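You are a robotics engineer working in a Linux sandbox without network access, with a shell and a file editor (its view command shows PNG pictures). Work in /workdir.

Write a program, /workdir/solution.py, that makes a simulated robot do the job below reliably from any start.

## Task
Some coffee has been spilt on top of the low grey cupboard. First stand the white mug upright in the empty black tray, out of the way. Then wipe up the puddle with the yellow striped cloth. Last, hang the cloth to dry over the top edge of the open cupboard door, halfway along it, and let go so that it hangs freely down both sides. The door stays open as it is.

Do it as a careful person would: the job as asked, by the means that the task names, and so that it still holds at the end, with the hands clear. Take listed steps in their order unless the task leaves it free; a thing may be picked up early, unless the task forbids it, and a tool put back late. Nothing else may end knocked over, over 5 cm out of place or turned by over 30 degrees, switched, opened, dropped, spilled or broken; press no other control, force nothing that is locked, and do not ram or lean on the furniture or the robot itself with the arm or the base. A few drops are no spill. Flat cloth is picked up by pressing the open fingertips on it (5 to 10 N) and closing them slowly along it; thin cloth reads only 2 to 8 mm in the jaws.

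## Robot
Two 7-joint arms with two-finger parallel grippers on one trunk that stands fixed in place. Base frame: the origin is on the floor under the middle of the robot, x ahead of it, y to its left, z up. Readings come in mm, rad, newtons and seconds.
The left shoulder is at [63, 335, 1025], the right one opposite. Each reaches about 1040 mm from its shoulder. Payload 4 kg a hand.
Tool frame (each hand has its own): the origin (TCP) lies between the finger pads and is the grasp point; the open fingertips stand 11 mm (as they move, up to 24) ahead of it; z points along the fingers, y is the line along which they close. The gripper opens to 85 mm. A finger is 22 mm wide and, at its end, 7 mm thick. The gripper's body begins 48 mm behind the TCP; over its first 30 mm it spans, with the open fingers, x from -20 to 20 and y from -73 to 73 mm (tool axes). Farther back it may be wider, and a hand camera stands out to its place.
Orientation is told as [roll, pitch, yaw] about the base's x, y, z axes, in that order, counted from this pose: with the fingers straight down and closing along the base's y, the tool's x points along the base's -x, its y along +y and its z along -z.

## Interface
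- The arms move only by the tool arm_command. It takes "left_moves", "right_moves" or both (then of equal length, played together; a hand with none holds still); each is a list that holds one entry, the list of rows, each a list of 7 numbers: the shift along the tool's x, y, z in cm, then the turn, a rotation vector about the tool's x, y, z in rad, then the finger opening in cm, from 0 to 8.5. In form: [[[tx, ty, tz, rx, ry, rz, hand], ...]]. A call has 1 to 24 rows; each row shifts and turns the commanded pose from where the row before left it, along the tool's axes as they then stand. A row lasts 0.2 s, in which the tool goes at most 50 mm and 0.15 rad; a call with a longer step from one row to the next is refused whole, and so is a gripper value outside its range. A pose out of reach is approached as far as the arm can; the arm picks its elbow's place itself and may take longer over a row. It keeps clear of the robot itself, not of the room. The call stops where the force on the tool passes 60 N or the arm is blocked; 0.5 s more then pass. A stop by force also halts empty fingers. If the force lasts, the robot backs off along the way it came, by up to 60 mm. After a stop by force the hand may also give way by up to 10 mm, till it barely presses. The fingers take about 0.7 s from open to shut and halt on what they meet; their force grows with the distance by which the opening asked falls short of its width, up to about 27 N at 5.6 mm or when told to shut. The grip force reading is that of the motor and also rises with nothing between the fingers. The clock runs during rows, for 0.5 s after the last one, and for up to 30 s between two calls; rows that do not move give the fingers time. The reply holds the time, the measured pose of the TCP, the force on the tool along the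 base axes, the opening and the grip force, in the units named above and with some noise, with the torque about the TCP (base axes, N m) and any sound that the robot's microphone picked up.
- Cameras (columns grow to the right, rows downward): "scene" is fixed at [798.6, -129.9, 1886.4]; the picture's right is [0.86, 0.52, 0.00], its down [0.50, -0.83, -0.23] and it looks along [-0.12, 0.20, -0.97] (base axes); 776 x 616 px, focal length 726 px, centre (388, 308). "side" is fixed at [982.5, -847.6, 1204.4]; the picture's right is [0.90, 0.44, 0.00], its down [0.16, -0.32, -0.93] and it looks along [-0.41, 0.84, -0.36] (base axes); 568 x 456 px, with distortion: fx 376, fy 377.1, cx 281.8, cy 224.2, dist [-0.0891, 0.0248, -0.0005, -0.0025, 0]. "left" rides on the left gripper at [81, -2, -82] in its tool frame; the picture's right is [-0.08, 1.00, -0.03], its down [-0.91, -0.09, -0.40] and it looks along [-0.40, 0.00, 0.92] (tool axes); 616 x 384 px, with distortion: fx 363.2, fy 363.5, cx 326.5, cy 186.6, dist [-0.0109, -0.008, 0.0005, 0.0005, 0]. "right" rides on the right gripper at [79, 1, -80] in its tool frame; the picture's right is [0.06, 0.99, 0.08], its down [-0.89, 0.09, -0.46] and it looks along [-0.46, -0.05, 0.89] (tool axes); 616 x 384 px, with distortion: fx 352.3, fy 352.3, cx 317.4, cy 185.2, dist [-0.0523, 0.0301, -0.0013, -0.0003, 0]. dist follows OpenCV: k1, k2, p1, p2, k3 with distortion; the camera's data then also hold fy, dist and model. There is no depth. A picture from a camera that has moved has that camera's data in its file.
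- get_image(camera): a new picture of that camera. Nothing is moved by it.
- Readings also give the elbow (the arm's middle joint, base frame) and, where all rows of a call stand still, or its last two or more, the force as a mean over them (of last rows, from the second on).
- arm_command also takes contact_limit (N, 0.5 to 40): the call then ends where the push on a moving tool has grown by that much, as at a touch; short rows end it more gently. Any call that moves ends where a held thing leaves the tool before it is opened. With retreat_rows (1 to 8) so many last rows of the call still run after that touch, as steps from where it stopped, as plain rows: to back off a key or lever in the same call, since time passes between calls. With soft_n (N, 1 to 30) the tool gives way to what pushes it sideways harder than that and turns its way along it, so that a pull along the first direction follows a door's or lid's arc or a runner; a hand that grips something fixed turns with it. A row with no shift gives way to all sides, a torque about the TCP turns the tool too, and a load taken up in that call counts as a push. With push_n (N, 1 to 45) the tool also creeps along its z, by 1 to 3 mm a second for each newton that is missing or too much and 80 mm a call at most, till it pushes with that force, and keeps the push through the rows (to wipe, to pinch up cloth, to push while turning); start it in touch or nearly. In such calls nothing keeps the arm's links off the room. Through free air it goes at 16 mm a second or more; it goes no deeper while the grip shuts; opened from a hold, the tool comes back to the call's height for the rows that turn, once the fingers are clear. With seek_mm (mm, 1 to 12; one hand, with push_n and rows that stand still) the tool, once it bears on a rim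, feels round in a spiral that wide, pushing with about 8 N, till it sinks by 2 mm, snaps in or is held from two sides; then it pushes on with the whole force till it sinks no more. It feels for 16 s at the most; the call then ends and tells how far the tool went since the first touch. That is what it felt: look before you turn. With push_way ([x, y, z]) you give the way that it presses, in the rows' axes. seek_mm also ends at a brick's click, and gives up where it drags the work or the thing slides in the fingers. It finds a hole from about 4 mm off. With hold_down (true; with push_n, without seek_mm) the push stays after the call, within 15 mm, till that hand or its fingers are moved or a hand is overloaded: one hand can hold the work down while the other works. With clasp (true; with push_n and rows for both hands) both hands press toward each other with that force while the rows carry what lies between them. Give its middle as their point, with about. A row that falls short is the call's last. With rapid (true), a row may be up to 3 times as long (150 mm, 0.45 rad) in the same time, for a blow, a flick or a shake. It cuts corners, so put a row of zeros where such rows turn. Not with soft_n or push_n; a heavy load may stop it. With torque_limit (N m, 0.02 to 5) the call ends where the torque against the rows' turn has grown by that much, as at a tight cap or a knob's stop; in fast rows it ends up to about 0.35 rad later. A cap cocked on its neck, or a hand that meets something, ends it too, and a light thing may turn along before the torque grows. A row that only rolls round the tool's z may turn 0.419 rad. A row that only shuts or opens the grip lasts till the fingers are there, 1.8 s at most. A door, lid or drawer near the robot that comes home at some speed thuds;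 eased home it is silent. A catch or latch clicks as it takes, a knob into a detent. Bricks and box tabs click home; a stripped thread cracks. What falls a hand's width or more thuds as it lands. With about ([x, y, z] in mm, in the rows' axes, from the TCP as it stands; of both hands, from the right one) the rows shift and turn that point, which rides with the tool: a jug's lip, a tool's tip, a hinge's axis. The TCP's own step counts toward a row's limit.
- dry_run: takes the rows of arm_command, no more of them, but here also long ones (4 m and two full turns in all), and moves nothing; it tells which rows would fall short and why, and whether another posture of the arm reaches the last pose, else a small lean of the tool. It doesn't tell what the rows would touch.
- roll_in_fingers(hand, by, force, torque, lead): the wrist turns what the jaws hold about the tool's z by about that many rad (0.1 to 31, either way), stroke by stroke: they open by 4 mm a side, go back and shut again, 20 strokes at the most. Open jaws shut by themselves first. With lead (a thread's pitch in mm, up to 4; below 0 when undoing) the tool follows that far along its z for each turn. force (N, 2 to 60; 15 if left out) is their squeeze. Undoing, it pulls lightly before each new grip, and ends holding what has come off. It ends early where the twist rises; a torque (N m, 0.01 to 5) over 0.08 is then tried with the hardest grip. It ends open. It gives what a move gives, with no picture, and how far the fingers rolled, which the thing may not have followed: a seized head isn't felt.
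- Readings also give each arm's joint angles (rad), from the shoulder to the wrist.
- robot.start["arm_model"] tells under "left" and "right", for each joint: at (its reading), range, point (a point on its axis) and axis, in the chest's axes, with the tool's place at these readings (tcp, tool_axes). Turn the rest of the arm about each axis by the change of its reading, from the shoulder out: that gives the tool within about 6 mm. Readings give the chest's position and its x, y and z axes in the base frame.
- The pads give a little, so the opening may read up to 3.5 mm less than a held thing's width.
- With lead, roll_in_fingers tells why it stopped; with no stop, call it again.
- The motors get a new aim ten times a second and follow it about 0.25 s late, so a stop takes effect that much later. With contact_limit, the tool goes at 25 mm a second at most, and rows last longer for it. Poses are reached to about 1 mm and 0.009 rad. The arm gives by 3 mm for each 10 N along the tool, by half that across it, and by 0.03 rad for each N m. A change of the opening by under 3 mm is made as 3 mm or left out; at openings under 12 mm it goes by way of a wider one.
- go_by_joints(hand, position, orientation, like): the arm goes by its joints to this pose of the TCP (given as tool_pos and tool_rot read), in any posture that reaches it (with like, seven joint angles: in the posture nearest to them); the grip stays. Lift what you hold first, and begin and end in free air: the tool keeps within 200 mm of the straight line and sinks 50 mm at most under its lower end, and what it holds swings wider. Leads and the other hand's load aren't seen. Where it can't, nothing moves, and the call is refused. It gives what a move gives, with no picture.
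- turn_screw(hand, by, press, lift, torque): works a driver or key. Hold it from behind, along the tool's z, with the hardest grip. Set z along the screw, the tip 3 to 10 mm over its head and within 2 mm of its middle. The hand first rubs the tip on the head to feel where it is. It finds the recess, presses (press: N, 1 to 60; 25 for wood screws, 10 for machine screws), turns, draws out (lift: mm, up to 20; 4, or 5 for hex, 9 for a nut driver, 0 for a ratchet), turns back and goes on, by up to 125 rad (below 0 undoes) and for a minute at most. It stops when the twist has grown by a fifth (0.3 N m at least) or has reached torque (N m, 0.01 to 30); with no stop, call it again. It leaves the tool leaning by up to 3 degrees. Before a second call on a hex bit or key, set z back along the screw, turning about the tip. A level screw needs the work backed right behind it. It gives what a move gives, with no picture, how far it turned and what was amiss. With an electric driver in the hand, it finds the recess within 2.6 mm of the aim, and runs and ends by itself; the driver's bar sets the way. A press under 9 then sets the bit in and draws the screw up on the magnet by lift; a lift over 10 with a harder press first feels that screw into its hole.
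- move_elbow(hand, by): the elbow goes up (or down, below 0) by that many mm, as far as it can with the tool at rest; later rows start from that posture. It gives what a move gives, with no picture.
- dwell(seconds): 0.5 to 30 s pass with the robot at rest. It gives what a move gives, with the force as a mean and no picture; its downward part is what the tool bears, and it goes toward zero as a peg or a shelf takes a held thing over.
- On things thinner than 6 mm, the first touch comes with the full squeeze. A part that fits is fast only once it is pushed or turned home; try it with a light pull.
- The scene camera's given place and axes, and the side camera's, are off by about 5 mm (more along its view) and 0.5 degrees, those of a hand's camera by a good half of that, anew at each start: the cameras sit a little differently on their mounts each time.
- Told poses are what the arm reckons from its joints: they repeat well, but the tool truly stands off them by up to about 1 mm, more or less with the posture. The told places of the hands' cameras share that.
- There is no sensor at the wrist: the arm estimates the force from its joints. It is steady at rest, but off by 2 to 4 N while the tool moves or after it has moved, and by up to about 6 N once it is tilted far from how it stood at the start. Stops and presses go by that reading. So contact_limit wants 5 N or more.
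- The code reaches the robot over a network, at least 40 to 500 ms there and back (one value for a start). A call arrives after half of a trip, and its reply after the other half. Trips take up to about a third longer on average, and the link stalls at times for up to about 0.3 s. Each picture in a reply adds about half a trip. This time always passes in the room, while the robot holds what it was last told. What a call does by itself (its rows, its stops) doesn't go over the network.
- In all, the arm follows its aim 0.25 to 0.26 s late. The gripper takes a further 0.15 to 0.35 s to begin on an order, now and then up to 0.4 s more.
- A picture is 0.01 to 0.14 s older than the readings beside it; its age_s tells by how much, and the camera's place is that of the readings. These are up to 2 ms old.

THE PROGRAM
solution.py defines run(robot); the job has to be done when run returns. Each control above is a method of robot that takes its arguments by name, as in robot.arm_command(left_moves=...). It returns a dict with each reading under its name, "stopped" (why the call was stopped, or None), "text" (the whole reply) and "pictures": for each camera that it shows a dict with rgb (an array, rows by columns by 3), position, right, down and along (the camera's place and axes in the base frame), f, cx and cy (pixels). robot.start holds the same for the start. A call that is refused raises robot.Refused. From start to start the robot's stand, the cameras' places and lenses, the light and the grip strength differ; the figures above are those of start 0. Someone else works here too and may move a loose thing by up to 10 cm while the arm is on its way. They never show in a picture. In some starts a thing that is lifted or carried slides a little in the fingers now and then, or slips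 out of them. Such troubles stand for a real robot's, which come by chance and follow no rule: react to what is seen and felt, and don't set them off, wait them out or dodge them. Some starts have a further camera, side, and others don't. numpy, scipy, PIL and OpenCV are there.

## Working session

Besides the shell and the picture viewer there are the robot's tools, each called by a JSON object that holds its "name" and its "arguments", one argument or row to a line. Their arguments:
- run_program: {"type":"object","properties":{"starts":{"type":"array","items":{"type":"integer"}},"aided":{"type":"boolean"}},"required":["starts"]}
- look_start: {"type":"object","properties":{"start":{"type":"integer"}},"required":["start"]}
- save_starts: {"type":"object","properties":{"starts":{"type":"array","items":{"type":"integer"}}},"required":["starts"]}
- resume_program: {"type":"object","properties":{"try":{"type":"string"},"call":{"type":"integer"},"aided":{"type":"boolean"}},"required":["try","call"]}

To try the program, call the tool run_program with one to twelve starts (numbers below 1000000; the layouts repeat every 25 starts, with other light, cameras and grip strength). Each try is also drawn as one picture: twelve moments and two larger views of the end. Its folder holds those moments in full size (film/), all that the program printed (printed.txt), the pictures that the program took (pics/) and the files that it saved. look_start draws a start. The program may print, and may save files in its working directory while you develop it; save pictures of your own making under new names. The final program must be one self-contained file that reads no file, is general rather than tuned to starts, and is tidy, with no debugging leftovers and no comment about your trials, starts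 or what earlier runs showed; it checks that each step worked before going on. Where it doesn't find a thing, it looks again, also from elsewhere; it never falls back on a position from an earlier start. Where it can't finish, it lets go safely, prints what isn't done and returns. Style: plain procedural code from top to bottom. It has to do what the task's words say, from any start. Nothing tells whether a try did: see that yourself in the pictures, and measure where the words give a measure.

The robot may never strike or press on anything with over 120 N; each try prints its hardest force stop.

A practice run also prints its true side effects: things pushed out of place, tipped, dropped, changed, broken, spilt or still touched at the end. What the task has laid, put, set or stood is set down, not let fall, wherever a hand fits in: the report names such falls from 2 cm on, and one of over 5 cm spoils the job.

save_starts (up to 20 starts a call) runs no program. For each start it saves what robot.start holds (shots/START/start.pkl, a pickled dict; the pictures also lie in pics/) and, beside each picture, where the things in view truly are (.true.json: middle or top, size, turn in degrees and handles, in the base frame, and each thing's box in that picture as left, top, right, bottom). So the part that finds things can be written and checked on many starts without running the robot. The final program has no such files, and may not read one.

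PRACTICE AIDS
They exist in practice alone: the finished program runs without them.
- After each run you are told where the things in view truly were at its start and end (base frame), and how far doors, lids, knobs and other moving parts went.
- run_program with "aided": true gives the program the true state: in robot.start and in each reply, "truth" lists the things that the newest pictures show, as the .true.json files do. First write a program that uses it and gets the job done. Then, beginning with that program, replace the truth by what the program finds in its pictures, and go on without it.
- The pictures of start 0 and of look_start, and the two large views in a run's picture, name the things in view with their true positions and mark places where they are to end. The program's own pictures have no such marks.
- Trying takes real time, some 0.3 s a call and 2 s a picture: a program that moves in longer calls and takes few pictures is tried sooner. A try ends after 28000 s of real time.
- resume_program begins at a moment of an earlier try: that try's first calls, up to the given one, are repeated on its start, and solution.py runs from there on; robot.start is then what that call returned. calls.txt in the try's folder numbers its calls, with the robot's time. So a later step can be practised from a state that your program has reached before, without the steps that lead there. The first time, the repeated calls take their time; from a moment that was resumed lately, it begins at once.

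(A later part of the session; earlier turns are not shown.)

```bash
cd /workdir && ls runs/050_start5004/pics/*.png runs/050_start5004/film && python3 -c "
from mont import mont
import glob,cv2
d='runs/050_start5004/'
fs=sorted(glob.glob(d+'film/*.png'))
ims=[cv2.imread(f)[300:616,60:460] for f in fs]
mont(ims,'tmp/m1.png',4,440,[f.split('/')[-1] for f in fs])
fs=sorted(glob.glob(d+'pics/*.png'))[-10:-1]
mont(fs,'tmp/m2.png',3,560,[f.split('/')[-1] for f in fs])
"
```

```text
runs/050_start5004/pics/085_right.png
runs/050_start5004/pics/086_left.png
runs/050_start5004/pics/087_right.png
runs/050_start5004/pics/088_side.png
runs/050_start5004/pics/090_side.png
runs/050_start5004/pics/091_scene.png
runs/050_start5004/pics/092_right.png
runs/050_start5004/pics/095_side.png
runs/050_start5004/pics/096_scene.png
runs/050_start5004/pics/097_right.png
runs/050_start5004/pics/100_side.png
runs/050_start5004/pics/101_scene.png
runs/050_start5004/pics/102_right.png
runs/050_start5004/pics/104_left.png

runs/050_start5004/film:
00_0s.png
01_16s.png
02_42s.png
03_54s.png
04_67s.png
05_81s.png
06_112s.png
07_132s.png
08_152s.png
09_177s.png
10_198s.png
11_214s.png
```

View /workdir/tmp/m2.png

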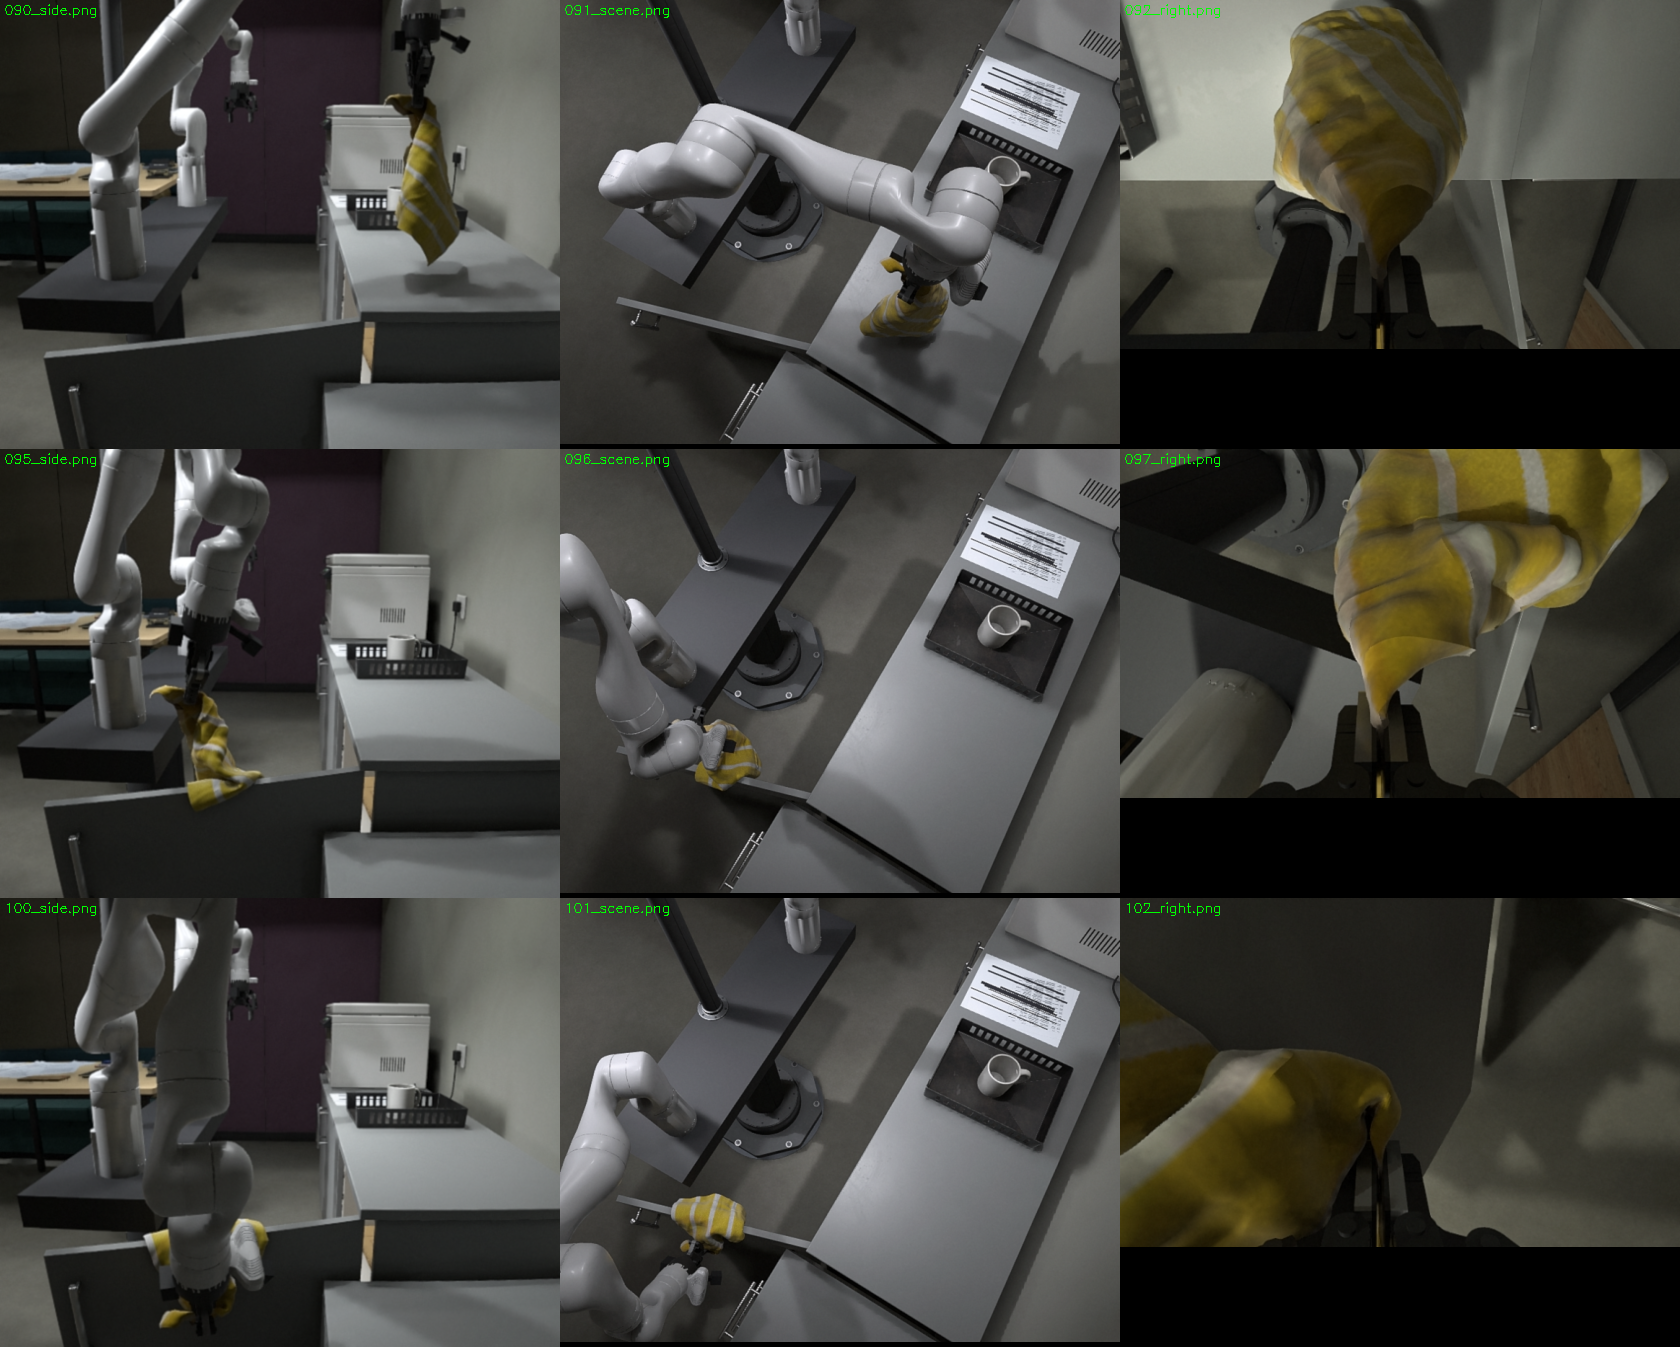

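```bash
cd /workdir; grep -n "def drape" -A72 src/c_steps.py | grep -n -E "log|keep"; cat > tmp/reach.py <<'EOF'
import sys; sys.path.insert(0,'/workdir')
exec(open('/workdir/dev.py').read())
import pickle,re
seen={}
for f in sorted(glob.glob('/workdir/runs/0[34]*/state.pkl')):
    s=int(re.search(r'start(\d+)',f)[1]); k=pickle.load(open(f,'rb'))
    if k.get('door') is not None and 'hand' in k: seen[s%25,k['hand']]=k
for (l,hand),k in sorted(seen.items()):
    door=k['door']; own=left_of(-door['along'])*SIDE[hand]; hw=-door['along']; pivot=door['middle']-22*hw
    out=[]
    for off in (85,135):
        b=pivot-off*own
        sh=np.clip(PLATE_FRONT+120-b[0],0,120) if off>85 and abs(b[1])<PLATE_END+150 else 0
        b=b+sh*hw
        for h in (380,125):
            ax=easy_axes(hand,[b+(h+SHUT_TIP)*UP],bearing(hw)); p=b+h*UP-SHUT_TIP*ax[:,2]
            out.append('%.2f/%.2f/%3.0f'%(lean_of(ax),posture(hand,p,ax)[1],np.linalg.norm(stretch(hand,p,ax))))
    print(l,hand[0],np.round(door['middle']),out,'sh',round(sh),'depth',round(depth_on_top(k['top']['front'],b)))
EOF
python3 tmp/reach.py
```

```text
4:480-    # The cloth hangs on the camera's side of the fingers, and it has to keep off the robot's plate.
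27:503-    log("draped", stop, "lean", lean_of(path[-1][1]), readings[hand + "_grip_width"], np.linalg.norm(pose(hand)[0] - path[-1][0]), readings[hand + "_joint angles"][3:])
51:527-        log("length", length)
63:539-    log("parts", parts)
0 l [ 436. -212.  701.] ['0.42/0.00/679', '0.12/0.00/684', '0.54/0.00/673', '0.24/0.00/684'] sh 0 depth -303
1 l [427. -56. 697.] ['0.16/0.00/683', '0.00/0.00/633', '0.30/0.00/681', '0.00/0.00/682'] sh 0 depth -276
2 l [ 483. -119.  707.] ['0.42/0.00/676', '0.10/0.00/685', '0.56/0.00/672', '0.26/0.00/680'] sh 0 depth -244
3 l [ 461. -133.  707.] ['0.40/0.00/679', '0.08/0.00/687', '0.54/0.00/674', '0.24/0.00/682'] sh 0 depth -265
4 r [ 267. -510.  698.] ['0.12/0.00/450', '0.34/0.00/325', '0.02/0.00/451', '0.22/0.00/323'] sh 76 depth -237
5 r [ 360. -454.  705.] ['0.00/0.00/472', '0.08/0.00/319', '0.00/0.00/463', '0.14/0.00/320'] sh 0 depth -307
6 l [ 417. -104.  707.] ['0.26/0.00/681', '0.00/0.00/662', '0.40/0.00/677', '0.08/0.00/685'] sh 0 depth -290
7 l [380. -17. 712.] ['0.00/0.00/688', '0.00/0.00/578', '0.16/0.00/683', '0.00/0.00/626'] sh 0 depth -278
8 l [403. -85. 698.] ['0.16/0.00/687', '0.00/0.00/637', '0.32/0.00/678', '0.00/0.00/686'] sh 0 depth -275
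9 l [460. -62. 704.] ['0.24/0.00/683', '0.00/0.00/660', '0.38/0.00/680', '0.06/0.00/689'] sh 0 depth -289
10 l [450. -56. 704.] ['0.20/0.00/686', '0.00/0.00/648', '0.36/0.00/677', '0.04/0.00/684'] sh 0 depth -285
11 l [439. -80. 695.] ['0.22/0.00/684', '0.00/0.00/657', '0.36/0.00/681', '0.06/0.00/686'] sh 0 depth -272
12 r [ 238. -506.  705.] ['0.18/0.00/457', '0.38/0.00/324', '0.02/0.00/459', '0.20/0.00/323'] sh 73 depth -224
13 l [ 468. -216.  710.] ['0.50/0.00/678', '0.20/0.00/683', '0.62/0.00/674', '0.34/0.00/677'] sh 0 depth -299
14 r [ 212. -497.  711.] ['0.26/0.00/458', '0.48/0.00/327', '0.02/0.00/464', '0.18/0.00/320'] sh 92 depth -189
16 l [441. -91. 701.] ['0.26/0.00/683', '0.00/0.00/669', '0.40/0.00/680', '0.10/0.00/684'] sh 0 depth -260
18 l [477. -62. 694.] ['0.26/0.00/684', '0.00/0.00/672', '0.40/0.00/680', '0.10/0.00/687'] sh 0 depth -259
20 l [ 479. -316.  697.] ['0.80/0.00/670', '0.56/0.00/674', '0.96/0.00/668', '0.74/0.00/671'] sh 0 depth -236
23 l [486. -70. 712.] ['0.34/0.00/678', '0.00/0.00/687', '0.46/0.00/680', '0.16/0.00/683'] sh 0 depth -264
```

```bash
cd /workdir && cp -r src tmp/src_049 && sed -n 476,542p src/c_steps.py
```

```text
def drape(robot, hand, door, own, length, drawn):
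    """Lower the held cloth beyond the door, then draw so much of it over the edge; tells whether that went well."""
    hingeward = -door["along"]
    # The cloth hangs on the camera's side of the fingers, and it has to keep off the robot's plate.
    pivot = door["middle"] - 22 * hingeward
    while pivot[0] < PLATE_FRONT + 58 and abs(pivot[1]) < PLATE_END + 150 and apart(pivot, door["middle"]) < 40:
        pivot = pivot + 3 * hingeward
    high = pivot - 85 * own + (length + 45) * UP
    angles = np.linspace(0, np.pi - np.arcsin(min(62 / drawn, 1.0)), 12)
    tips = [pivot + (drawn - 4 * angle) * (np.cos(angle) * UP + np.sin(angle) * own) for angle in angles]
    tips[-1] = tips[-1] + (62 - (tips[-1] - pivot) @ own) * own
    high_axes = easy_axes(hand, [high + SHUT_TIP * UP], bearing(hingeward))
    first_axes = easy_axes(hand, [tips[0] - 85 * own + SHUT_TIP * UP], bearing(hingeward))
    last_axes = tool_axes(bearing(hingeward), 0.5, bearing(-own))
    spin = Rotation.from_matrix(last_axes @ first_axes.T).as_rotvec()
    path = [(high, high_axes), (tips[0] - 85 * own, first_axes)]
    # The hand leans off the door on its way down, as far as the elbow can fold.
    for tip, angle in zip(tips, angles):
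        for share in np.linspace(min(angle / 1.7, 1.0), 0, 20):
            axes = turn(share * spin) @ first_axes
            if np.linalg.norm(stretch(hand, tip - SHUT_TIP * axes[:, 2], axes)) > LEAST_REACH:
                break
        path.append((tip, axes))
    path = [(tip - SHUT_TIP * axes[:, 2], axes) for tip, axes in path]
    rise(robot, hand, high[2] + SHUT_TIP)
    stop = not holding(hand) or follow(robot, hand, path[:2], 28) or follow(robot, hand, path[2:], 18)
    log("draped", stop, "lean", lean_of(path[-1][1]), readings[hand + "_grip_width"], np.linalg.norm(pose(hand)[0] - path[-1][0]), readings[hand + "_joint angles"][3:])
    return not stop and holding(hand) and arrived(hand, *path[-1])


def let_hang(robot, hand, door, own):
    """Open the fingers and draw them away from the hanging cloth."""
    set_grip(robot, hand, RIM_OPENING, 6)
    place, axes = pose(hand)
    heading = bearing(-door["along"])
    follow(robot, hand, [(place + out * own + up * UP, tool_axes(heading, share * lean_of(axes), bearing(-own)))
                         for out, up, share in ((45, 45, 0.6), (85, 130, 0.2))], 12)
    clear = at_height(place + 85 * own, door["middle"][2] + 240)
    follow(robot, hand, [(clear, easy_axes(hand, [clear], heading))])
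    set_grip(robot, hand, WIDE)


def hang_cloth(robot, hand, top, door):
    """Lay the cloth over the middle of the door and let go; tells whether it then hangs down both sides."""
    own = left_of(-door["along"]) * SIDE[hand]
    for _ in range(5):
        if not fetch_cloth(robot, hand, top):
            return False
        length = top["hangs"]
        drawn = 0.39 * length
        log("length", length)
        if not drape(robot, hand, door, own, length, drawn):
            continue
        tail = side_view(robot, OTHER[hand], door, -own, 190)
        if tail is None or drawn < tail[0] < 2.2 * drawn:
            break
        top["hangs"] = tail[0] + drawn + 16 if tail[0] else 0.75 * length
        park(robot, OTHER[hand])
    else:
        return False
    let_hang(robot, hand, door, own)
    parts = [side_view(robot, hand, door, own, 260), hanging_part(picture(robot, OTHER[hand]), door, -own)]
    log("parts", parts)
    return all(part is not None and part[0] > 60 and abs(part[1]) < 0.15 * door["length"] for part in parts)
```

```bash
cd /workdir && cat > tmp/e.py <<'EOF'
import sys; sys.path.insert(0,'/workdir')
from ed import *
C.rep('''    high = pivot - 85 * own + (length + 45) * UP
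''','''    # Its corners stand out sideways, so it is lowered well clear of both the door's edge and the plate.
    beyond = pivot - 135 * own
    beyond = beyond + np.clip(PLATE_FRONT + 120 - beyond[0], 0, 100) * hingeward
    path = [(tip, easy_axes(hand, [tip + SHUT_TIP * UP], bearing(hingeward)))
            for tip in (beyond + (length + 45) * UP, beyond + drawn * UP, pivot - 85 * own + drawn * UP)]
''')
C.rep('''    high_axes = easy_axes(hand, [high + SHUT_TIP * UP], bearing(hingeward))
    first_axes = easy_axes(hand, [tips[0] - 85 * own + SHUT_TIP * UP], bearing(hingeward))
    last_axes = tool_axes(bearing(hingeward), 0.5, bearing(-own))
''','''    first_axes, last_axes = path[-1][1], tool_axes(bearing(hingeward), 0.5, bearing(-own))
''')
C.rep('''    path = [(high, high_axes), (tips[0] - 85 * own, first_axes)]
''','')
C.rep('''    rise(robot, hand, high[2] + SHUT_TIP)
''','''    rise(robot, hand, path[0][0][2])
''')
C.rep('''    for _ in range(5):
        if not fetch_cloth(robot, hand, top):
            return False
        length = top["hangs"]
        drawn = 0.39 * length
        log("length", length)
        if not drape(robot, hand, door, own, length, drawn):
''','''    full = 1.5 * top["cloth"]["radius"]
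    for _ in range(5):
        if not fetch_cloth(robot, hand, top):
            return False
        drawn = 0.39 * top["hangs"]
        log("length", top["hangs"], full)
        if not drape(robot, hand, door, own, max(top["hangs"], full), drawn):
''')
C.rep('''top["hangs"] = tail[0] + drawn + 16 if tail[0] else 0.75 * length''','''top["hangs"] = max(tail[0] + drawn + 16, 0.65 * full)''')
C.rep('''1.5 * np.linalg.norm(top["cloth"]["points"] - top["cloth"]["middle"], axis=1).max()''','''1.5 * top["cloth"]["radius"]''')
B.rep('''    return dict(points=points[blob], middle=points[blob].mean(0), pic=pic)''','''    points, middle = points[blob], points[blob].mean(0)
    return dict(points=points, middle=middle, radius=np.linalg.norm(points - middle, axis=1).max(), pic=pic)''')
B.rep('''its points, their middle and the picture itself.''','''its points, their middle and radius, and the picture itself.''')
EOF
python3 tmp/e.py && sed -i "s/^    own = left_of/    top['cloth']['radius'] = np.linalg.norm(top['cloth']['points'] - top['cloth']['middle'], axis=1).max()\n    own = left_of/; /print(drape/d; s/print(side_view.*/print(hang_cloth(robot, hand, top, door)); rep(robot, 'end', 'side')/" tmp/b.py && tail -8 tmp/b.py && python3 mkres.py 049_start5004 tmp/b.py && ./build.sh tmp/x.py
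```

```text
    for h in HANDS:
        pic = robot.get_image(camera=h)['pictures'][h]; place, axes = pose(h)
        mount[h] = axes.T @ (pic["position"] - place), axes.T @ pic["along"]
    rep(robot, 'begin', 'side')
    top['cloth']['radius'] = np.linalg.norm(top['cloth']['points'] - top['cloth']['middle'], axis=1).max()
    own = left_of(-door["along"]) * SIDE[hand]
    WATCH.append(1)
    print(hang_cloth(robot, hand, top, door)); rep(robot, 'end', 'side')
```

{"name": "resume_program", "arguments": {
  "try": "049_start5004",
  "call": 63,
  "aided": true
}}

```text
start 5004: the program ran to its end; ended at 232 s after 32 calls; force stops 0; side effects: none; picture: runs/051_start5004/film.png
truly, at the start (base frame, mm): mug middle [850.0, -59.0, 775.0], turned 8.0 degrees; tray top [748.0, 170.0, 729.0], turned -90.0 degrees; dish cloth middle [736.0, -291.0, 725.0], its own corners [[559.0, -157.0, 726.0], [601.0, -457.0, 726.0], [903.0, -420.0, 726.0], [861.0, -121.0, 726.0]], 100% lying open; letter tray middle [748.0, 170.0, 755.0], turned -90.0 degrees
truly, at the end (base frame, mm): mug middle [759.0, 179.0, 778.0], turned 26.0 degrees; tray top [748.0, 170.0, 729.0], turned -90.0 degrees; dish cloth middle [271.0, -504.0, 649.0], its own corners [[220.0, -569.0, 536.0], [288.0, -465.0, 647.0], [270.0, -482.0, 526.0], [216.0, -468.0, 639.0]], 18% lying open
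truly, parts that move: right low cupboard door turns from 0 (shut) to 108 (open) degrees: 107.2 at the start, 107.2 to 107.2 on the way, 107.2 at the end; top drawer unit drawer slides from 0 (shut) to 455 (open) mm: 0 at the start, 0 to 0 on the way, 0 at the end
begin tcp [-437, -149, 360] ('mid', [-461, -134, 205], [[-377, -161, 336], [-512, -161, 134], [-451, -83, 28], [-442, -221, 131]], 'top', 360)
after 1 tcp [-437, -149, 393] ('mid', [-460, -132, 239], [[-377, -161, 370], [-504, -160, 165], [-443, -79, 60], [-447, -218, 162]], 'top', 393)
after 2 tcp [-59, -132, 147] ('mid', [-79, -127, -12], [[4, -128, 135], [-91, -185, -86], [-91, -66, -191], [-15, -205, -81]], 'top', 152)
after 13 tcp [22, 75, -77] ('mid', [-4, 2, -44], [[81, 74, -104], [-32, -38, -51], [-11, -26, -172], [33, -55, -65]], 'top', 11)
after 2 tcp [22, 160, 52] ('mid', [-6, -5, -49], [[61, 44, -162], [-33, -38, -51], [-11, -26, -172], [37, -54, -59]], 'top', 11)
after 1 tcp [23, 161, 240] ('mid', [-6, -5, -49], [[61, 44, -162], [-33, -38, -51], [-11, -26, -172], [37, -54, -59]], 'top', 11)
True
end tcp [-3, 200, 265] ('mid', [-6, -5, -49], [[61, 44, -162], [-33, -38, -51], [-11, -26, -172], [37, -54, -59]], 'top', 11)
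```

```bash
cd /workdir; sed -i "s/^    WATCH.append(1)/    WATCH.append(1); top['hangs'] = max(84 + 125 + 16, 0.65 * 1.5 * top['cloth']['radius']); park(robot, OTHER[hand])/" tmp/b.py && python3 mkres.py 049_start5004 tmp/b.py && ./build.sh tmp/x.py; tail -4 solution.py
```

```text
    top['cloth']['radius'] = np.linalg.norm(top['cloth']['points'] - top['cloth']['middle'], axis=1).max()
    own = left_of(-door["along"]) * SIDE[hand]
    WATCH.append(1); top['hangs'] = max(84 + 125 + 16, 0.65 * 1.5 * top['cloth']['radius']); park(robot, OTHER[hand])
    print(hang_cloth(robot, hand, top, door)); rep(robot, 'end', 'side')
```

{"name": "resume_program", "arguments": {
  "try": "049_start5004",
  "call": 70,
  "aided": true
}}

```text
start 5004: the program ran to its end; ended at 296 s after 49 calls; force stops 0; side effects: none; picture: runs/052_start5004/film.png
truly, at the start (base frame, mm): mug middle [850.0, -59.0, 775.0], turned 8.0 degrees; tray top [748.0, 170.0, 729.0], turned -90.0 degrees; dish cloth middle [736.0, -291.0, 725.0], its own corners [[559.0, -157.0, 726.0], [601.0, -457.0, 726.0], [903.0, -420.0, 726.0], [861.0, -121.0, 726.0]], 100% lying open; letter tray middle [748.0, 170.0, 755.0], turned -90.0 degrees
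truly, at the end (base frame, mm): mug middle [759.0, 179.0, 778.0], turned 26.0 degrees; tray top [748.0, 170.0, 729.0], turned -90.0 degrees; dish cloth middle [268.0, -503.0, 648.0], its own corners [[222.0, -559.0, 539.0], [264.0, -480.0, 634.0], [278.0, -476.0, 519.0], [197.0, -482.0, 633.0]], 17% lying open
truly, parts that move: right low cupboard door turns from 0 (shut) to 108 (open) degrees: 107.2 at the start, 107.2 to 107.2 on the way, 107.2 at the end; top drawer unit drawer slides from 0 (shut) to 455 (open) mm: 0 at the start, 0 to 0 on the way, 0 at the end
begin tcp [19, 75, -79] ('mid', [-3, 11, -31], [[79, 72, -104], [52, -42, -23], [23, -29, -58], [109, -36, -38]], 'top', 19)
after 1 tcp [21, 74, 392] ('mid', [-11, 69, 238], [[81, 69, 367], [-54, 20, 170], [-15, 108, 57], [14, 2, 159]], 'top', 392)
after 2 tcp [-60, -131, 111] ('mid', [-83, -131, -50], [[4, -127, 101], [-83, -186, -122], [-109, -101, -230], [-26, -166, -133]], 'top', 117)
after 13 tcp [23, 73, -34] ('mid', [1, -11, -52], [[82, 70, -61], [-14, -50, -88], [-24, -26, -211], [58, -57, -96]], 'top', 14)
after 1 tcp [23, 74, 394] ('mid', [-10, 66, 238], [[83, 68, 370], [-51, 60, 166], [-42, 90, 56], [46, 16, 164]], 'top', 394)
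after 2 tcp [-58, -135, 144] ('mid', [-84, -137, -18], [[6, -131, 132], [-108, -160, -91], [-119, -122, -199], [-33, -166, -102]], 'top', 149)
after 13 tcp [21, 75, -72] ('mid', [-1, 0, -45], [[82, 71, -97], [-7, -30, -65], [-23, -28, -179], [58, -47, -67]], 'top', 12)
after 2 tcp [22, 159, 59] ('mid', [-3, -7, -50], [[56, 35, -159], [-6, -30, -64], [-20, -30, -179], [59, -46, -65]], 'top', 11)
after 1 tcp [21, 161, 240] ('mid', [-3, -7, -50], [[56, 35, -159], [-6, -30, -64], [-20, -30, -179], [59, -46, -65]], 'top', 11)
True
end tcp [-3, 199, 265] ('mid', [-3, -7, -50], [[56, 35, -159], [-6, -30, -64], [-20, -30, -179], [59, -46, -65]], 'top', 11)
```

```bash
cd /workdir && python3 final.py && python3 -m pyflakes solution.py; python3 -c "import solution" && cp solution.py tmp/final4.py && md5sum solution.py && diff tmp/final3.py solution.py; awk 'length>120' solution.py | wc -l; grep -c -E "log\(\"|keep\(|open\(|truth" solution.py
```

```text
970adc8cb39d8ff5c6de60d2a4f76180  solution.py
308c308
<     """The cloth as it shows on the level of near: its points, their middle and the picture itself."""
---
>     """The cloth as it shows on the level of near: its points, their middle and radius, and the picture itself."""
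314c314,315
<     return dict(points=points[blob], middle=points[blob].mean(0), pic=pic)
---
>     points, middle = points[blob], points[blob].mean(0)
>     return dict(points=points, middle=middle, radius=np.linalg.norm(points - middle, axis=1).max(), pic=pic)
997c998
<         top["hangs"] = 1.5 * np.linalg.norm(top["cloth"]["points"] - top["cloth"]["middle"], axis=1).max()
---
>         top["hangs"] = 1.5 * top["cloth"]["radius"]
1117c1118,1122
<     high = pivot - 85 * own + (length + 45) * UP
---
>     # Its corners stand out sideways, so it is lowered well clear of both the door's edge and the plate.
>     beyond = pivot - 135 * own
>     beyond = beyond + np.clip(PLATE_FRONT + 120 - beyond[0], 0, 100) * hingeward
>     path = [(tip, easy_axes(hand, [tip + SHUT_TIP * UP], bearing(hingeward)))
>             for tip in (beyond + (length + 45) * UP, beyond + drawn * UP, pivot - 85 * own + drawn * UP)]
1121,1123c1126
<     high_axes = easy_axes(hand, [high + SHUT_TIP * UP], bearing(hingeward))
<     first_axes = easy_axes(hand, [tips[0] - 85 * own + SHUT_TIP * UP], bearing(hingeward))
<     last_axes = tool_axes(bearing(hingeward), 0.5, bearing(-own))
---
>     first_axes, last_axes = path[-1][1], tool_axes(bearing(hingeward), 0.5, bearing(-own))
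1125d1127
<     path = [(high, high_axes), (tips[0] - 85 * own, first_axes)]
1134c1136
<     rise(robot, hand, high[2] + SHUT_TIP)
---
>     rise(robot, hand, path[0][0][2])
1153a1156
>     full = 1.5 * top["cloth"]["radius"]
1157,1159c1160,1161
<         length = top["hangs"]
<         drawn = 0.39 * length
<         if not drape(robot, hand, door, own, length, drawn):
---
>         drawn = 0.39 * top["hangs"]
>         if not drape(robot, hand, door, own, max(top["hangs"], full), drawn):
1164c1166
<         top["hangs"] = tail[0] + drawn + 16 if tail[0] else 0.75 * length
---
>         top["hangs"] = max(tail[0] + drawn + 16, 0.65 * full)
0
0
python3.13: No module named pyflakes
```

{"name": "run_program", "arguments": {
  "starts": [6004,8105,13012,15014,21013,32020,40000,45007,52015,63017,74022,85002]
}}

```text
start 6004: the program ran to its end; ended at 279 s after 85 calls; force stops 0; side effects: none; picture: runs/053_start6004/film.png
truly, at the start (base frame, mm): mug middle [850.0, -59.0, 775.0], turned 8.0 degrees; tray top [748.0, 170.0, 729.0], turned -90.0 degrees; dish cloth middle [736.0, -291.0, 725.0], its own corners [[559.0, -157.0, 726.0], [601.0, -457.0, 726.0], [903.0, -420.0, 726.0], [861.0, -121.0, 726.0]], 100% lying open; letter tray middle [748.0, 170.0, 755.0], turned -90.0 degrees
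truly, at the end (base frame, mm): mug middle [749.0, 179.0, 778.0], turned 29.0 degrees; tray top [748.0, 170.0, 729.0], turned -90.0 degrees; dish cloth middle [271.0, -498.0, 644.0], its own corners [[249.0, -548.0, 549.0], [211.0, -480.0, 628.0], [259.0, -471.0, 508.0], [292.0, -458.0, 629.0]], 9% lying open
truly, parts that move: right low cupboard door turns from 0 (shut) to 108 (open) degrees: 107.2 at the start, 107.2 to 107.2 on the way, 107.2 at the end; top drawer unit drawer slides from 0 (shut) to 455 (open) mm: 0 at the start, 0 to 0 on the way, 0 at the end
Not done: hang the cloth over the door

start 8105: the program ran to its end; ended at 221 s after 84 calls; force stops 0; side effects: none; picture: runs/053_start8105/film.png
truly, at the start (base frame, mm): mug middle [933.0, 9.0, 777.0], turned 0.0 degrees; tray top [819.0, 231.0, 737.0], turned -88.0 degrees; dish cloth middle [822.0, -230.0, 733.0], its own corners [[641.0, -102.0, 733.0], [693.0, -400.0, 734.0], [993.0, -354.0, 733.0], [942.0, -56.0, 733.0]], 100% lying open; letter tray middle [819.0, 231.0, 766.0], turned -88.0 degrees
truly, at the end (base frame, mm): mug middle [820.0, 242.0, 781.0], turned 17.0 degrees; tray top [819.0, 231.0, 737.0], turned -88.0 degrees; dish cloth middle [369.0, -439.0, 656.0], its own corners [[345.0, -474.0, 549.0], [313.0, -416.0, 674.0], [368.0, -399.0, 534.0], [390.0, -399.0, 635.0]], 9% lying open
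truly, parts that move: right low cupboard door turns from 0 (shut) to 108 (open) degrees: 104.4 at the start, 104.4 to 104.4 on the way, 104.4 at the end; top drawer unit drawer slides from 0 (shut) to 455 (open) mm: 0 at the start, 0 to 0 on the way, 0 at the end
All three steps are done.

start 13012: the program ran to its end; ended at 234 s after 84 calls; force stops 0; side effects: none; picture: runs/053_start13012/film.png
truly, at the start (base frame, mm): mug middle [852.0, -125.0, 783.0], turned 0.0 degrees; tray top [767.0, 92.0, 737.0], turned -93.0 degrees; dish cloth middle [725.0, -367.0, 733.0], its own corners [[557.0, -221.0, 733.0], [579.0, -523.0, 734.0], [882.0, -507.0, 733.0], [860.0, -205.0, 733.0]], 100% lying open; letter tray middle [767.0, 92.0, 766.0], turned -93.0 degrees
truly, at the end (base frame, mm): mug middle [775.0, 109.0, 787.0], turned 21.0 degrees; dish cloth middle [248.0, -493.0, 656.0], its own corners [[220.0, -520.0, 536.0], [237.0, -490.0, 626.0], [262.0, -445.0, 535.0], [244.0, -489.0, 625.0]], 11% lying open
truly, parts that move: right low cupboard door turns from 0 (shut) to 108 (open) degrees: 96.6 at the start, 96.6 to 96.6 on the way, 96.6 at the end; top drawer unit drawer slides from 0 (shut) to 455 (open) mm: 0 at the start, 0 to 0 on the way, 0 at the end
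All three steps are done.

start 15014: the program ran to its end; ended at 257 s after 84 calls; force stops 0; side effects: none; picture: runs/053_start15014/film.png
truly, at the start (base frame, mm): mug middle [790.0, -105.0, 783.0], turned 9.0 degrees; tray top [694.0, 104.0, 740.0], turned -89.0 degrees; dish cloth middle [685.0, -357.0, 737.0], its own corners [[507.0, -223.0, 737.0], [551.0, -523.0, 738.0], [852.0, -485.0, 737.0], [809.0, -186.0, 737.0]], 100% lying open; letter tray middle [694.0, 104.0, 767.0], turned -89.0 degrees
truly, at the end (base frame, mm): mug middle [696.0, 116.0, 786.0], turned 30.0 degrees; tray top [694.0, 104.0, 740.0], turned -89.0 degrees; dish cloth middle [251.0, -486.0, 654.0], its own corners [[227.0, -510.0, 534.0], [183.0, -455.0, 645.0], [233.0, -434.0, 526.0], [240.0, -470.0, 655.0]], 12% lying open; copier power button middle [502.0, 674.0, 1030.0], slid to -0.0 (shut 0.0, open 2.0); copier start button middle [504.0, 759.0, 1030.0], slid to -0.0 (shut 0.0, open 2.0)
truly, parts that move: copier power button slides from 0 (shut) to 2 (open) mm: -0 at the start, -0 to -0 on the way, -0 at the end; copier start button slides from 0 (shut) to 2 (open) mm: -0 at the start, -0 to -0 on the way, -0 at the end; right low cupboard door turns from 0 (shut) to 108 (open) degrees: 90 at the start, 90 to 90 on the way, 90 at the end; top drawer unit drawer slides from 0 (shut) to 455 (open) mm: 0 at the start, 0 to 0 on the way, 0 at the end
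All three steps are done.

start 21013: the program ran to its end; ended at 263 s after 86 calls; force stops 0; side effects: none; picture: runs/053_start21013/film.png
truly, at the start (base frame, mm): mug middle [1011.0, 166.0, 782.0], turned -9.0 degrees; tray top [893.0, 386.0, 742.0], turned -84.0 degrees; dish cloth middle [928.0, -73.0, 738.0], its own corners [[739.0, 42.0, 739.0], [811.0, -252.0, 739.0], [1108.0, -185.0, 739.0], [1035.0, 109.0, 739.0]], 100% lying open; letter tray middle [893.0, 386.0, 771.0], turned -84.0 degrees
truly, at the end (base frame, mm): mug middle [900.0, 406.0, 786.0], turned 3.0 degrees; tray top [893.0, 386.0, 742.0], turned -84.0 degrees; dish cloth middle [468.0, -224.0, 659.0], its own corners [[459.0, -198.0, 536.0], [455.0, -227.0, 646.0], [527.0, -267.0, 532.0], [494.0, -241.0, 634.0]], 12% lying open
truly, parts that move: right low cupboard door turns from 0 (shut) to 108 (open) degrees: 81.7 at the start, 81.7 to 81.7 on the way, 81.7 at the end
All three steps are done.

start 32020: the program ran to its end; ended at 247 s after 94 calls; force stops 0; side effects: none; picture: runs/053_start32020/film.png
truly, at the start (base frame, mm): mug middle [1018.0, 167.0, 768.0], turned 5.0 degrees; tray top [917.0, 382.0, 725.0], turned -86.0 degrees; dish cloth middle [933.0, -78.0, 722.0], its own corners [[748.0, 45.0, 722.0], [808.0, -252.0, 722.0], [1107.0, -197.0, 722.0], [1047.0, 99.0, 722.0]], 100% lying open; letter tray middle [917.0, 382.0, 756.0], turned -86.0 degrees; smeared printout middle [862.0, 681.0, 721.0], its own corners [[705.0, 773.0, 722.0], [723.0, 564.0, 722.0], [1019.0, 589.0, 721.0], [1001.0, 798.0, 721.0]], 100% lying open
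truly, at the end (base frame, mm): mug middle [919.0, 393.0, 772.0], turned 16.0 degrees; tray top [917.0, 382.0, 725.0], turned -86.0 degrees; dish cloth middle [475.0, -319.0, 643.0], its own corners [[407.0, -279.0, 544.0], [467.0, -352.0, 639.0], [402.0, -368.0, 522.0], [498.0, -325.0, 621.0]], 13% lying open
truly, parts that move: right low cupboard door turns from 0 (shut) to 108 (open) degrees: 105 at the start, 105 to 105 on the way, 105 at the end
All three steps are done.

start 40000: the program ran to its end; ended at 295 s after 89 calls; force stops 0; side effects: none; picture: runs/053_start40000/film.png
truly, at the start (base frame, mm): mug middle [1006.0, 141.0, 776.0], turned 12.0 degrees; tray top [885.0, 358.0, 731.0], turned -87.0 degrees; dish cloth middle [897.0, -103.0, 727.0], its own corners [[714.0, 22.0, 728.0], [771.0, -275.0, 728.0], [1071.0, -224.0, 728.0], [1013.0, 73.0, 728.0]], 100% lying open; letter tray middle [885.0, 358.0, 757.0], turned -87.0 degrees
truly, at the end (base frame, mm): mug middle [863.0, 367.0, 779.0], turned 25.0 degrees; tray top [885.0, 358.0, 731.0], turned -87.0 degrees; dish cloth middle [434.0, -224.0, 651.0], its own corners [[383.0, -185.0, 539.0], [415.0, -257.0, 636.0], [495.0, -283.0, 530.0], [436.0, -249.0, 631.0]], 17% lying open
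truly, parts that move: right low cupboard door turns from 0 (shut) to 108 (open) degrees: 80.4 at the start, 80.4 to 80.4 on the way, 80.4 at the end
All three steps are done.

start 45007: the program ran to its end; ended at 244 s after 87 calls; force stops 0; side effects: none; picture: runs/053_start45007/film.png
truly, at the start (base frame, mm): mug middle [520.0, 676.0, 788.0], turned 58.0 degrees; tray top [273.0, 749.0, 744.0], turned -42.0 degrees; dish cloth middle [603.0, 427.0, 740.0], its own corners [[385.0, 389.0, 741.0], [633.0, 216.0, 741.0], [811.0, 462.0, 741.0], [563.0, 635.0, 741.0]], 100% lying open; letter tray middle [273.0, 749.0, 774.0], turned -42.0 degrees
truly, at the end (base frame, mm): mug middle [266.0, 770.0, 792.0], turned 89.0 degrees; tray top [273.0, 749.0, 744.0], turned -42.0 degrees; dish cloth middle [388.0, -14.0, 662.0], its own corners [[351.0, -16.0, 550.0], [362.0, -52.0, 656.0], [399.0, -22.0, 524.0], [408.0, -4.0, 632.0]], 10% lying open; letter tray middle [273.0, 749.0, 774.0], turned -42.0 degrees; smeared printout middle [27.0, 927.0, 740.0], its own corners [[-150.0, 885.0, 740.0], [8.0, 746.0, 740.0], [204.0, 969.0, 740.0], [47.0, 1107.0, 740.0]], 100% lying open
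truly, parts that move: right low cupboard door turns from 0 (shut) to 108 (open) degrees: 90 at the start, 90 to 90 on the way, 90 at the end
All three steps are done.

start 52015: the program ran to its end; ended at 263 s after 101 calls; force stops 0; side effects: none; picture: runs/053_start52015/film.png
truly, at the start (base frame, mm): mug middle [629.0, 582.0, 781.0], turned 27.0 degrees; tray top [407.0, 676.0, 736.0], turned -50.0 degrees; dish cloth middle [695.0, 316.0, 733.0], its own corners [[473.0, 305.0, 734.0], [698.0, 102.0, 734.0], [906.0, 324.0, 734.0], [681.0, 527.0, 734.0]], 100% lying open; letter tray middle [407.0, 676.0, 763.0], turned -50.0 degrees; smeared printout middle [186.0, 883.0, 733.0], its own corners [[5.0, 863.0, 733.0], [144.0, 706.0, 733.0], [366.0, 903.0, 733.0], [227.0, 1060.0, 733.0]], 100% lying open
truly, at the end (base frame, mm): mug middle [416.0, 689.0, 785.0], turned 46.0 degrees; dish cloth middle [463.0, -133.0, 654.0], its own corners [[431.0, -134.0, 530.0], [473.0, -141.0, 632.0], [452.0, -202.0, 520.0], [470.0, -142.0, 624.0]], 15% lying open; letter tray middle [407.0, 676.0, 763.0], turned -50.0 degrees; smeared printout middle [186.0, 883.0, 733.0], its own corners [[5.0, 863.0, 733.0], [144.0, 706.0, 733.0], [366.0, 903.0, 733.0], [227.0, 1060.0, 733.0]], 100% lying open
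truly, parts that move: right low cupboard door turns from 0 (shut) to 108 (open) degrees: 101.4 at the start, 101.4 to 101.4 on the way, 101.4 at the end
All three steps are done.

start 63017: the program ran to its end; ended at 257 s after 90 calls; force stops 0; side effects: none; picture: runs/053_start63017/film.png
truly, at the start (base frame, mm): mug middle [607.0, 564.0, 780.0], turned 47.0 degrees; tray top [375.0, 650.0, 738.0], turned -47.0 degrees; dish cloth middle [679.0, 303.0, 735.0], its own corners [[457.0, 282.0, 735.0], [691.0, 90.0, 735.0], [889.0, 321.0, 735.0], [655.0, 513.0, 735.0]], 100% lying open; letter tray middle [375.0, 650.0, 768.0], turned -47.0 degrees
truly, at the end (base frame, mm): mug middle [368.0, 671.0, 784.0], turned 76.0 degrees; tray top [375.0, 650.0, 738.0], turned -47.0 degrees; dish cloth middle [409.0, -108.0, 659.0], its own corners [[357.0, -116.0, 535.0], [377.0, -146.0, 676.0], [387.0, -169.0, 532.0], [449.0, -101.0, 640.0]], 9% lying open; letter tray middle [375.0, 650.0, 768.0], turned -47.0 degrees; smeared printout middle [144.0, 847.0, 734.0], its own corners [[-35.0, 819.0, 735.0], [110.0, 668.0, 735.0], [324.0, 875.0, 734.0], [178.0, 1026.0, 735.0]], 100% lying open
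truly, parts that move: right low cupboard door turns from 0 (shut) to 108 (open) degrees: 85.6 at the start, 85.6 to 85.6 on the way, 85.6 at the end
All three steps are done.

start 74022: the program ran to its end; ended at 221 s after 80 calls; force stops 0; side effects: none; picture: runs/053_start74022/film.png
truly, at the start (base frame, mm): mug middle [527.0, 648.0, 769.0], turned 61.0 degrees; tray top [283.0, 697.0, 728.0], turned -38.0 degrees; dish cloth middle [635.0, 400.0, 725.0], its own corners [[420.0, 346.0, 725.0], [680.0, 191.0, 725.0], [840.0, 450.0, 725.0], [580.0, 604.0, 725.0]], 100% lying open; letter tray middle [283.0, 697.0, 755.0], turned -38.0 degrees
truly, at the end (base frame, mm): mug middle [278.0, 722.0, 772.0], turned 88.0 degrees; tray top [283.0, 697.0, 728.0], turned -38.0 degrees; dish cloth middle [472.0, -75.0, 648.0], its own corners [[399.0, -92.0, 539.0], [504.0, -110.0, 649.0], [464.0, -154.0, 533.0], [522.0, -93.0, 646.0]], 15% lying open; letter tray middle [283.0, 697.0, 755.0], turned -38.0 degrees; smeared printout middle [24.0, 856.0, 724.0], its own corners [[-149.0, 801.0, 725.0], [18.0, 674.0, 725.0], [198.0, 911.0, 724.0], [30.0, 1038.0, 724.0]], 100% lying open
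truly, parts that move: right low cupboard door turns from 0 (shut) to 108 (open) degrees: 96.1 at the start, 96.1 to 96.1 on the way, 96.1 at the end
All three steps are done.

start 85002: the program ran to its end; ended at 220 s after 79 calls; force stops 0; side effects: none; picture: runs/053_start85002/film.png
truly, at the start (base frame, mm): mug middle [590.0, 594.0, 782.0], turned 55.0 degrees; tray top [368.0, 688.0, 737.0], turned -45.0 degrees; dish cloth middle [684.0, 353.0, 734.0], its own corners [[464.0, 323.0, 734.0], [705.0, 140.0, 734.0], [894.0, 379.0, 734.0], [653.0, 562.0, 734.0]], 100% lying open; letter tray middle [368.0, 688.0, 765.0], turned -45.0 degrees
truly, at the end (base frame, mm): mug middle [359.0, 715.0, 786.0], turned 81.0 degrees; tray top [368.0, 688.0, 737.0], turned -45.0 degrees; dish cloth middle [489.0, -114.0, 655.0], its own corners [[448.0, -138.0, 530.0], [506.0, -139.0, 637.0], [459.0, -188.0, 532.0], [510.0, -124.0, 633.0]], 12% lying open; letter tray middle [368.0, 688.0, 765.0], turned -45.0 degrees; smeared printout middle [129.0, 875.0, 733.0], its own corners [[-49.0, 841.0, 734.0], [102.0, 695.0, 734.0], [308.0, 910.0, 733.0], [156.0, 1055.0, 733.0]], 100% lying open
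truly, parts that move: right low cupboard door turns from 0 (shut) to 108 (open) degrees: 101.2 at the start, 101.2 to 101.2 on the way, 101.2 at the end
All three steps are done.
```

```bash
cd /workdir; python3 -c "
from mont import mont
import glob,cv2
fs=[];ls=[];es=[];el=[]
for r in sorted(glob.glob('runs/053_*')):
    ps=sorted(glob.glob(r+'/pics/*.png'))
    fs+=ps[-2:]; ls+=[r[14:]+' '+p.split('/')[-1] for p in ps[-2:]]
    es.append(sorted(glob.glob(r+'/film/*.png'))[-1]); el.append(r[14:])
mont(fs,'tmp/m2.png',6,320,ls)
mont(es,'tmp/m3.png',4,480,el)
ps=sorted(glob.glob('runs/053_start6004/pics/*.png'))[-4:]
mont(ps,'tmp/m1.png',2,616)
"; tail -22 runs/053_start6004/calls.txt; ls runs/053_start6004/pics/*.png
```

```text
64 207.7 s arm_command
65 210.3 s arm_command
66 215.9 s arm_command
67 221.4 s arm_command
68 223.2 s arm_command
69 227.3 s arm_command
70 227.7 s get_image
71 229.2 s arm_command
72 234.8 s arm_command
73 239.2 s arm_command
74 243.3 s arm_command
75 250.5 s go_by_joints
76 250.9 s get_image
77 253.7 s arm_command
78 257.4 s arm_command
79 259.5 s arm_command
80 261.5 s arm_command
81 267.4 s go_by_joints
82 267.8 s get_image
83 268.4 s get_image
84 277.0 s go_by_joints
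85 279.1 s go_by_joints
runs/053_start6004/pics/000_left.png
runs/053_start6004/pics/000_right.png
runs/053_start6004/pics/000_scene.png
runs/053_start6004/pics/000_side.png
runs/053_start6004/pics/005_scene.png
runs/053_start6004/pics/008_left.png
runs/053_start6004/pics/010_left.png
runs/053_start6004/pics/016_right.png
runs/053_start6004/pics/018_right.png
runs/053_start6004/pics/024_right.png
runs/053_start6004/pics/041_right.png
runs/053_start6004/pics/044_right.png
runs/053_start6004/pics/047_scene.png
runs/053_start6004/pics/049_right.png
runs/053_start6004/pics/052_right.png
runs/053_start6004/pics/056_right.png
runs/053_start6004/pics/062_right.png
runs/053_start6004/pics/076_right.png
runs/053_start6004/pics/085_right.png
runs/053_start6004/pics/094_right.png
runs/053_start6004/pics/101_left.png
runs/053_start6004/pics/108_right.png
runs/053_start6004/pics/109_left.png
```

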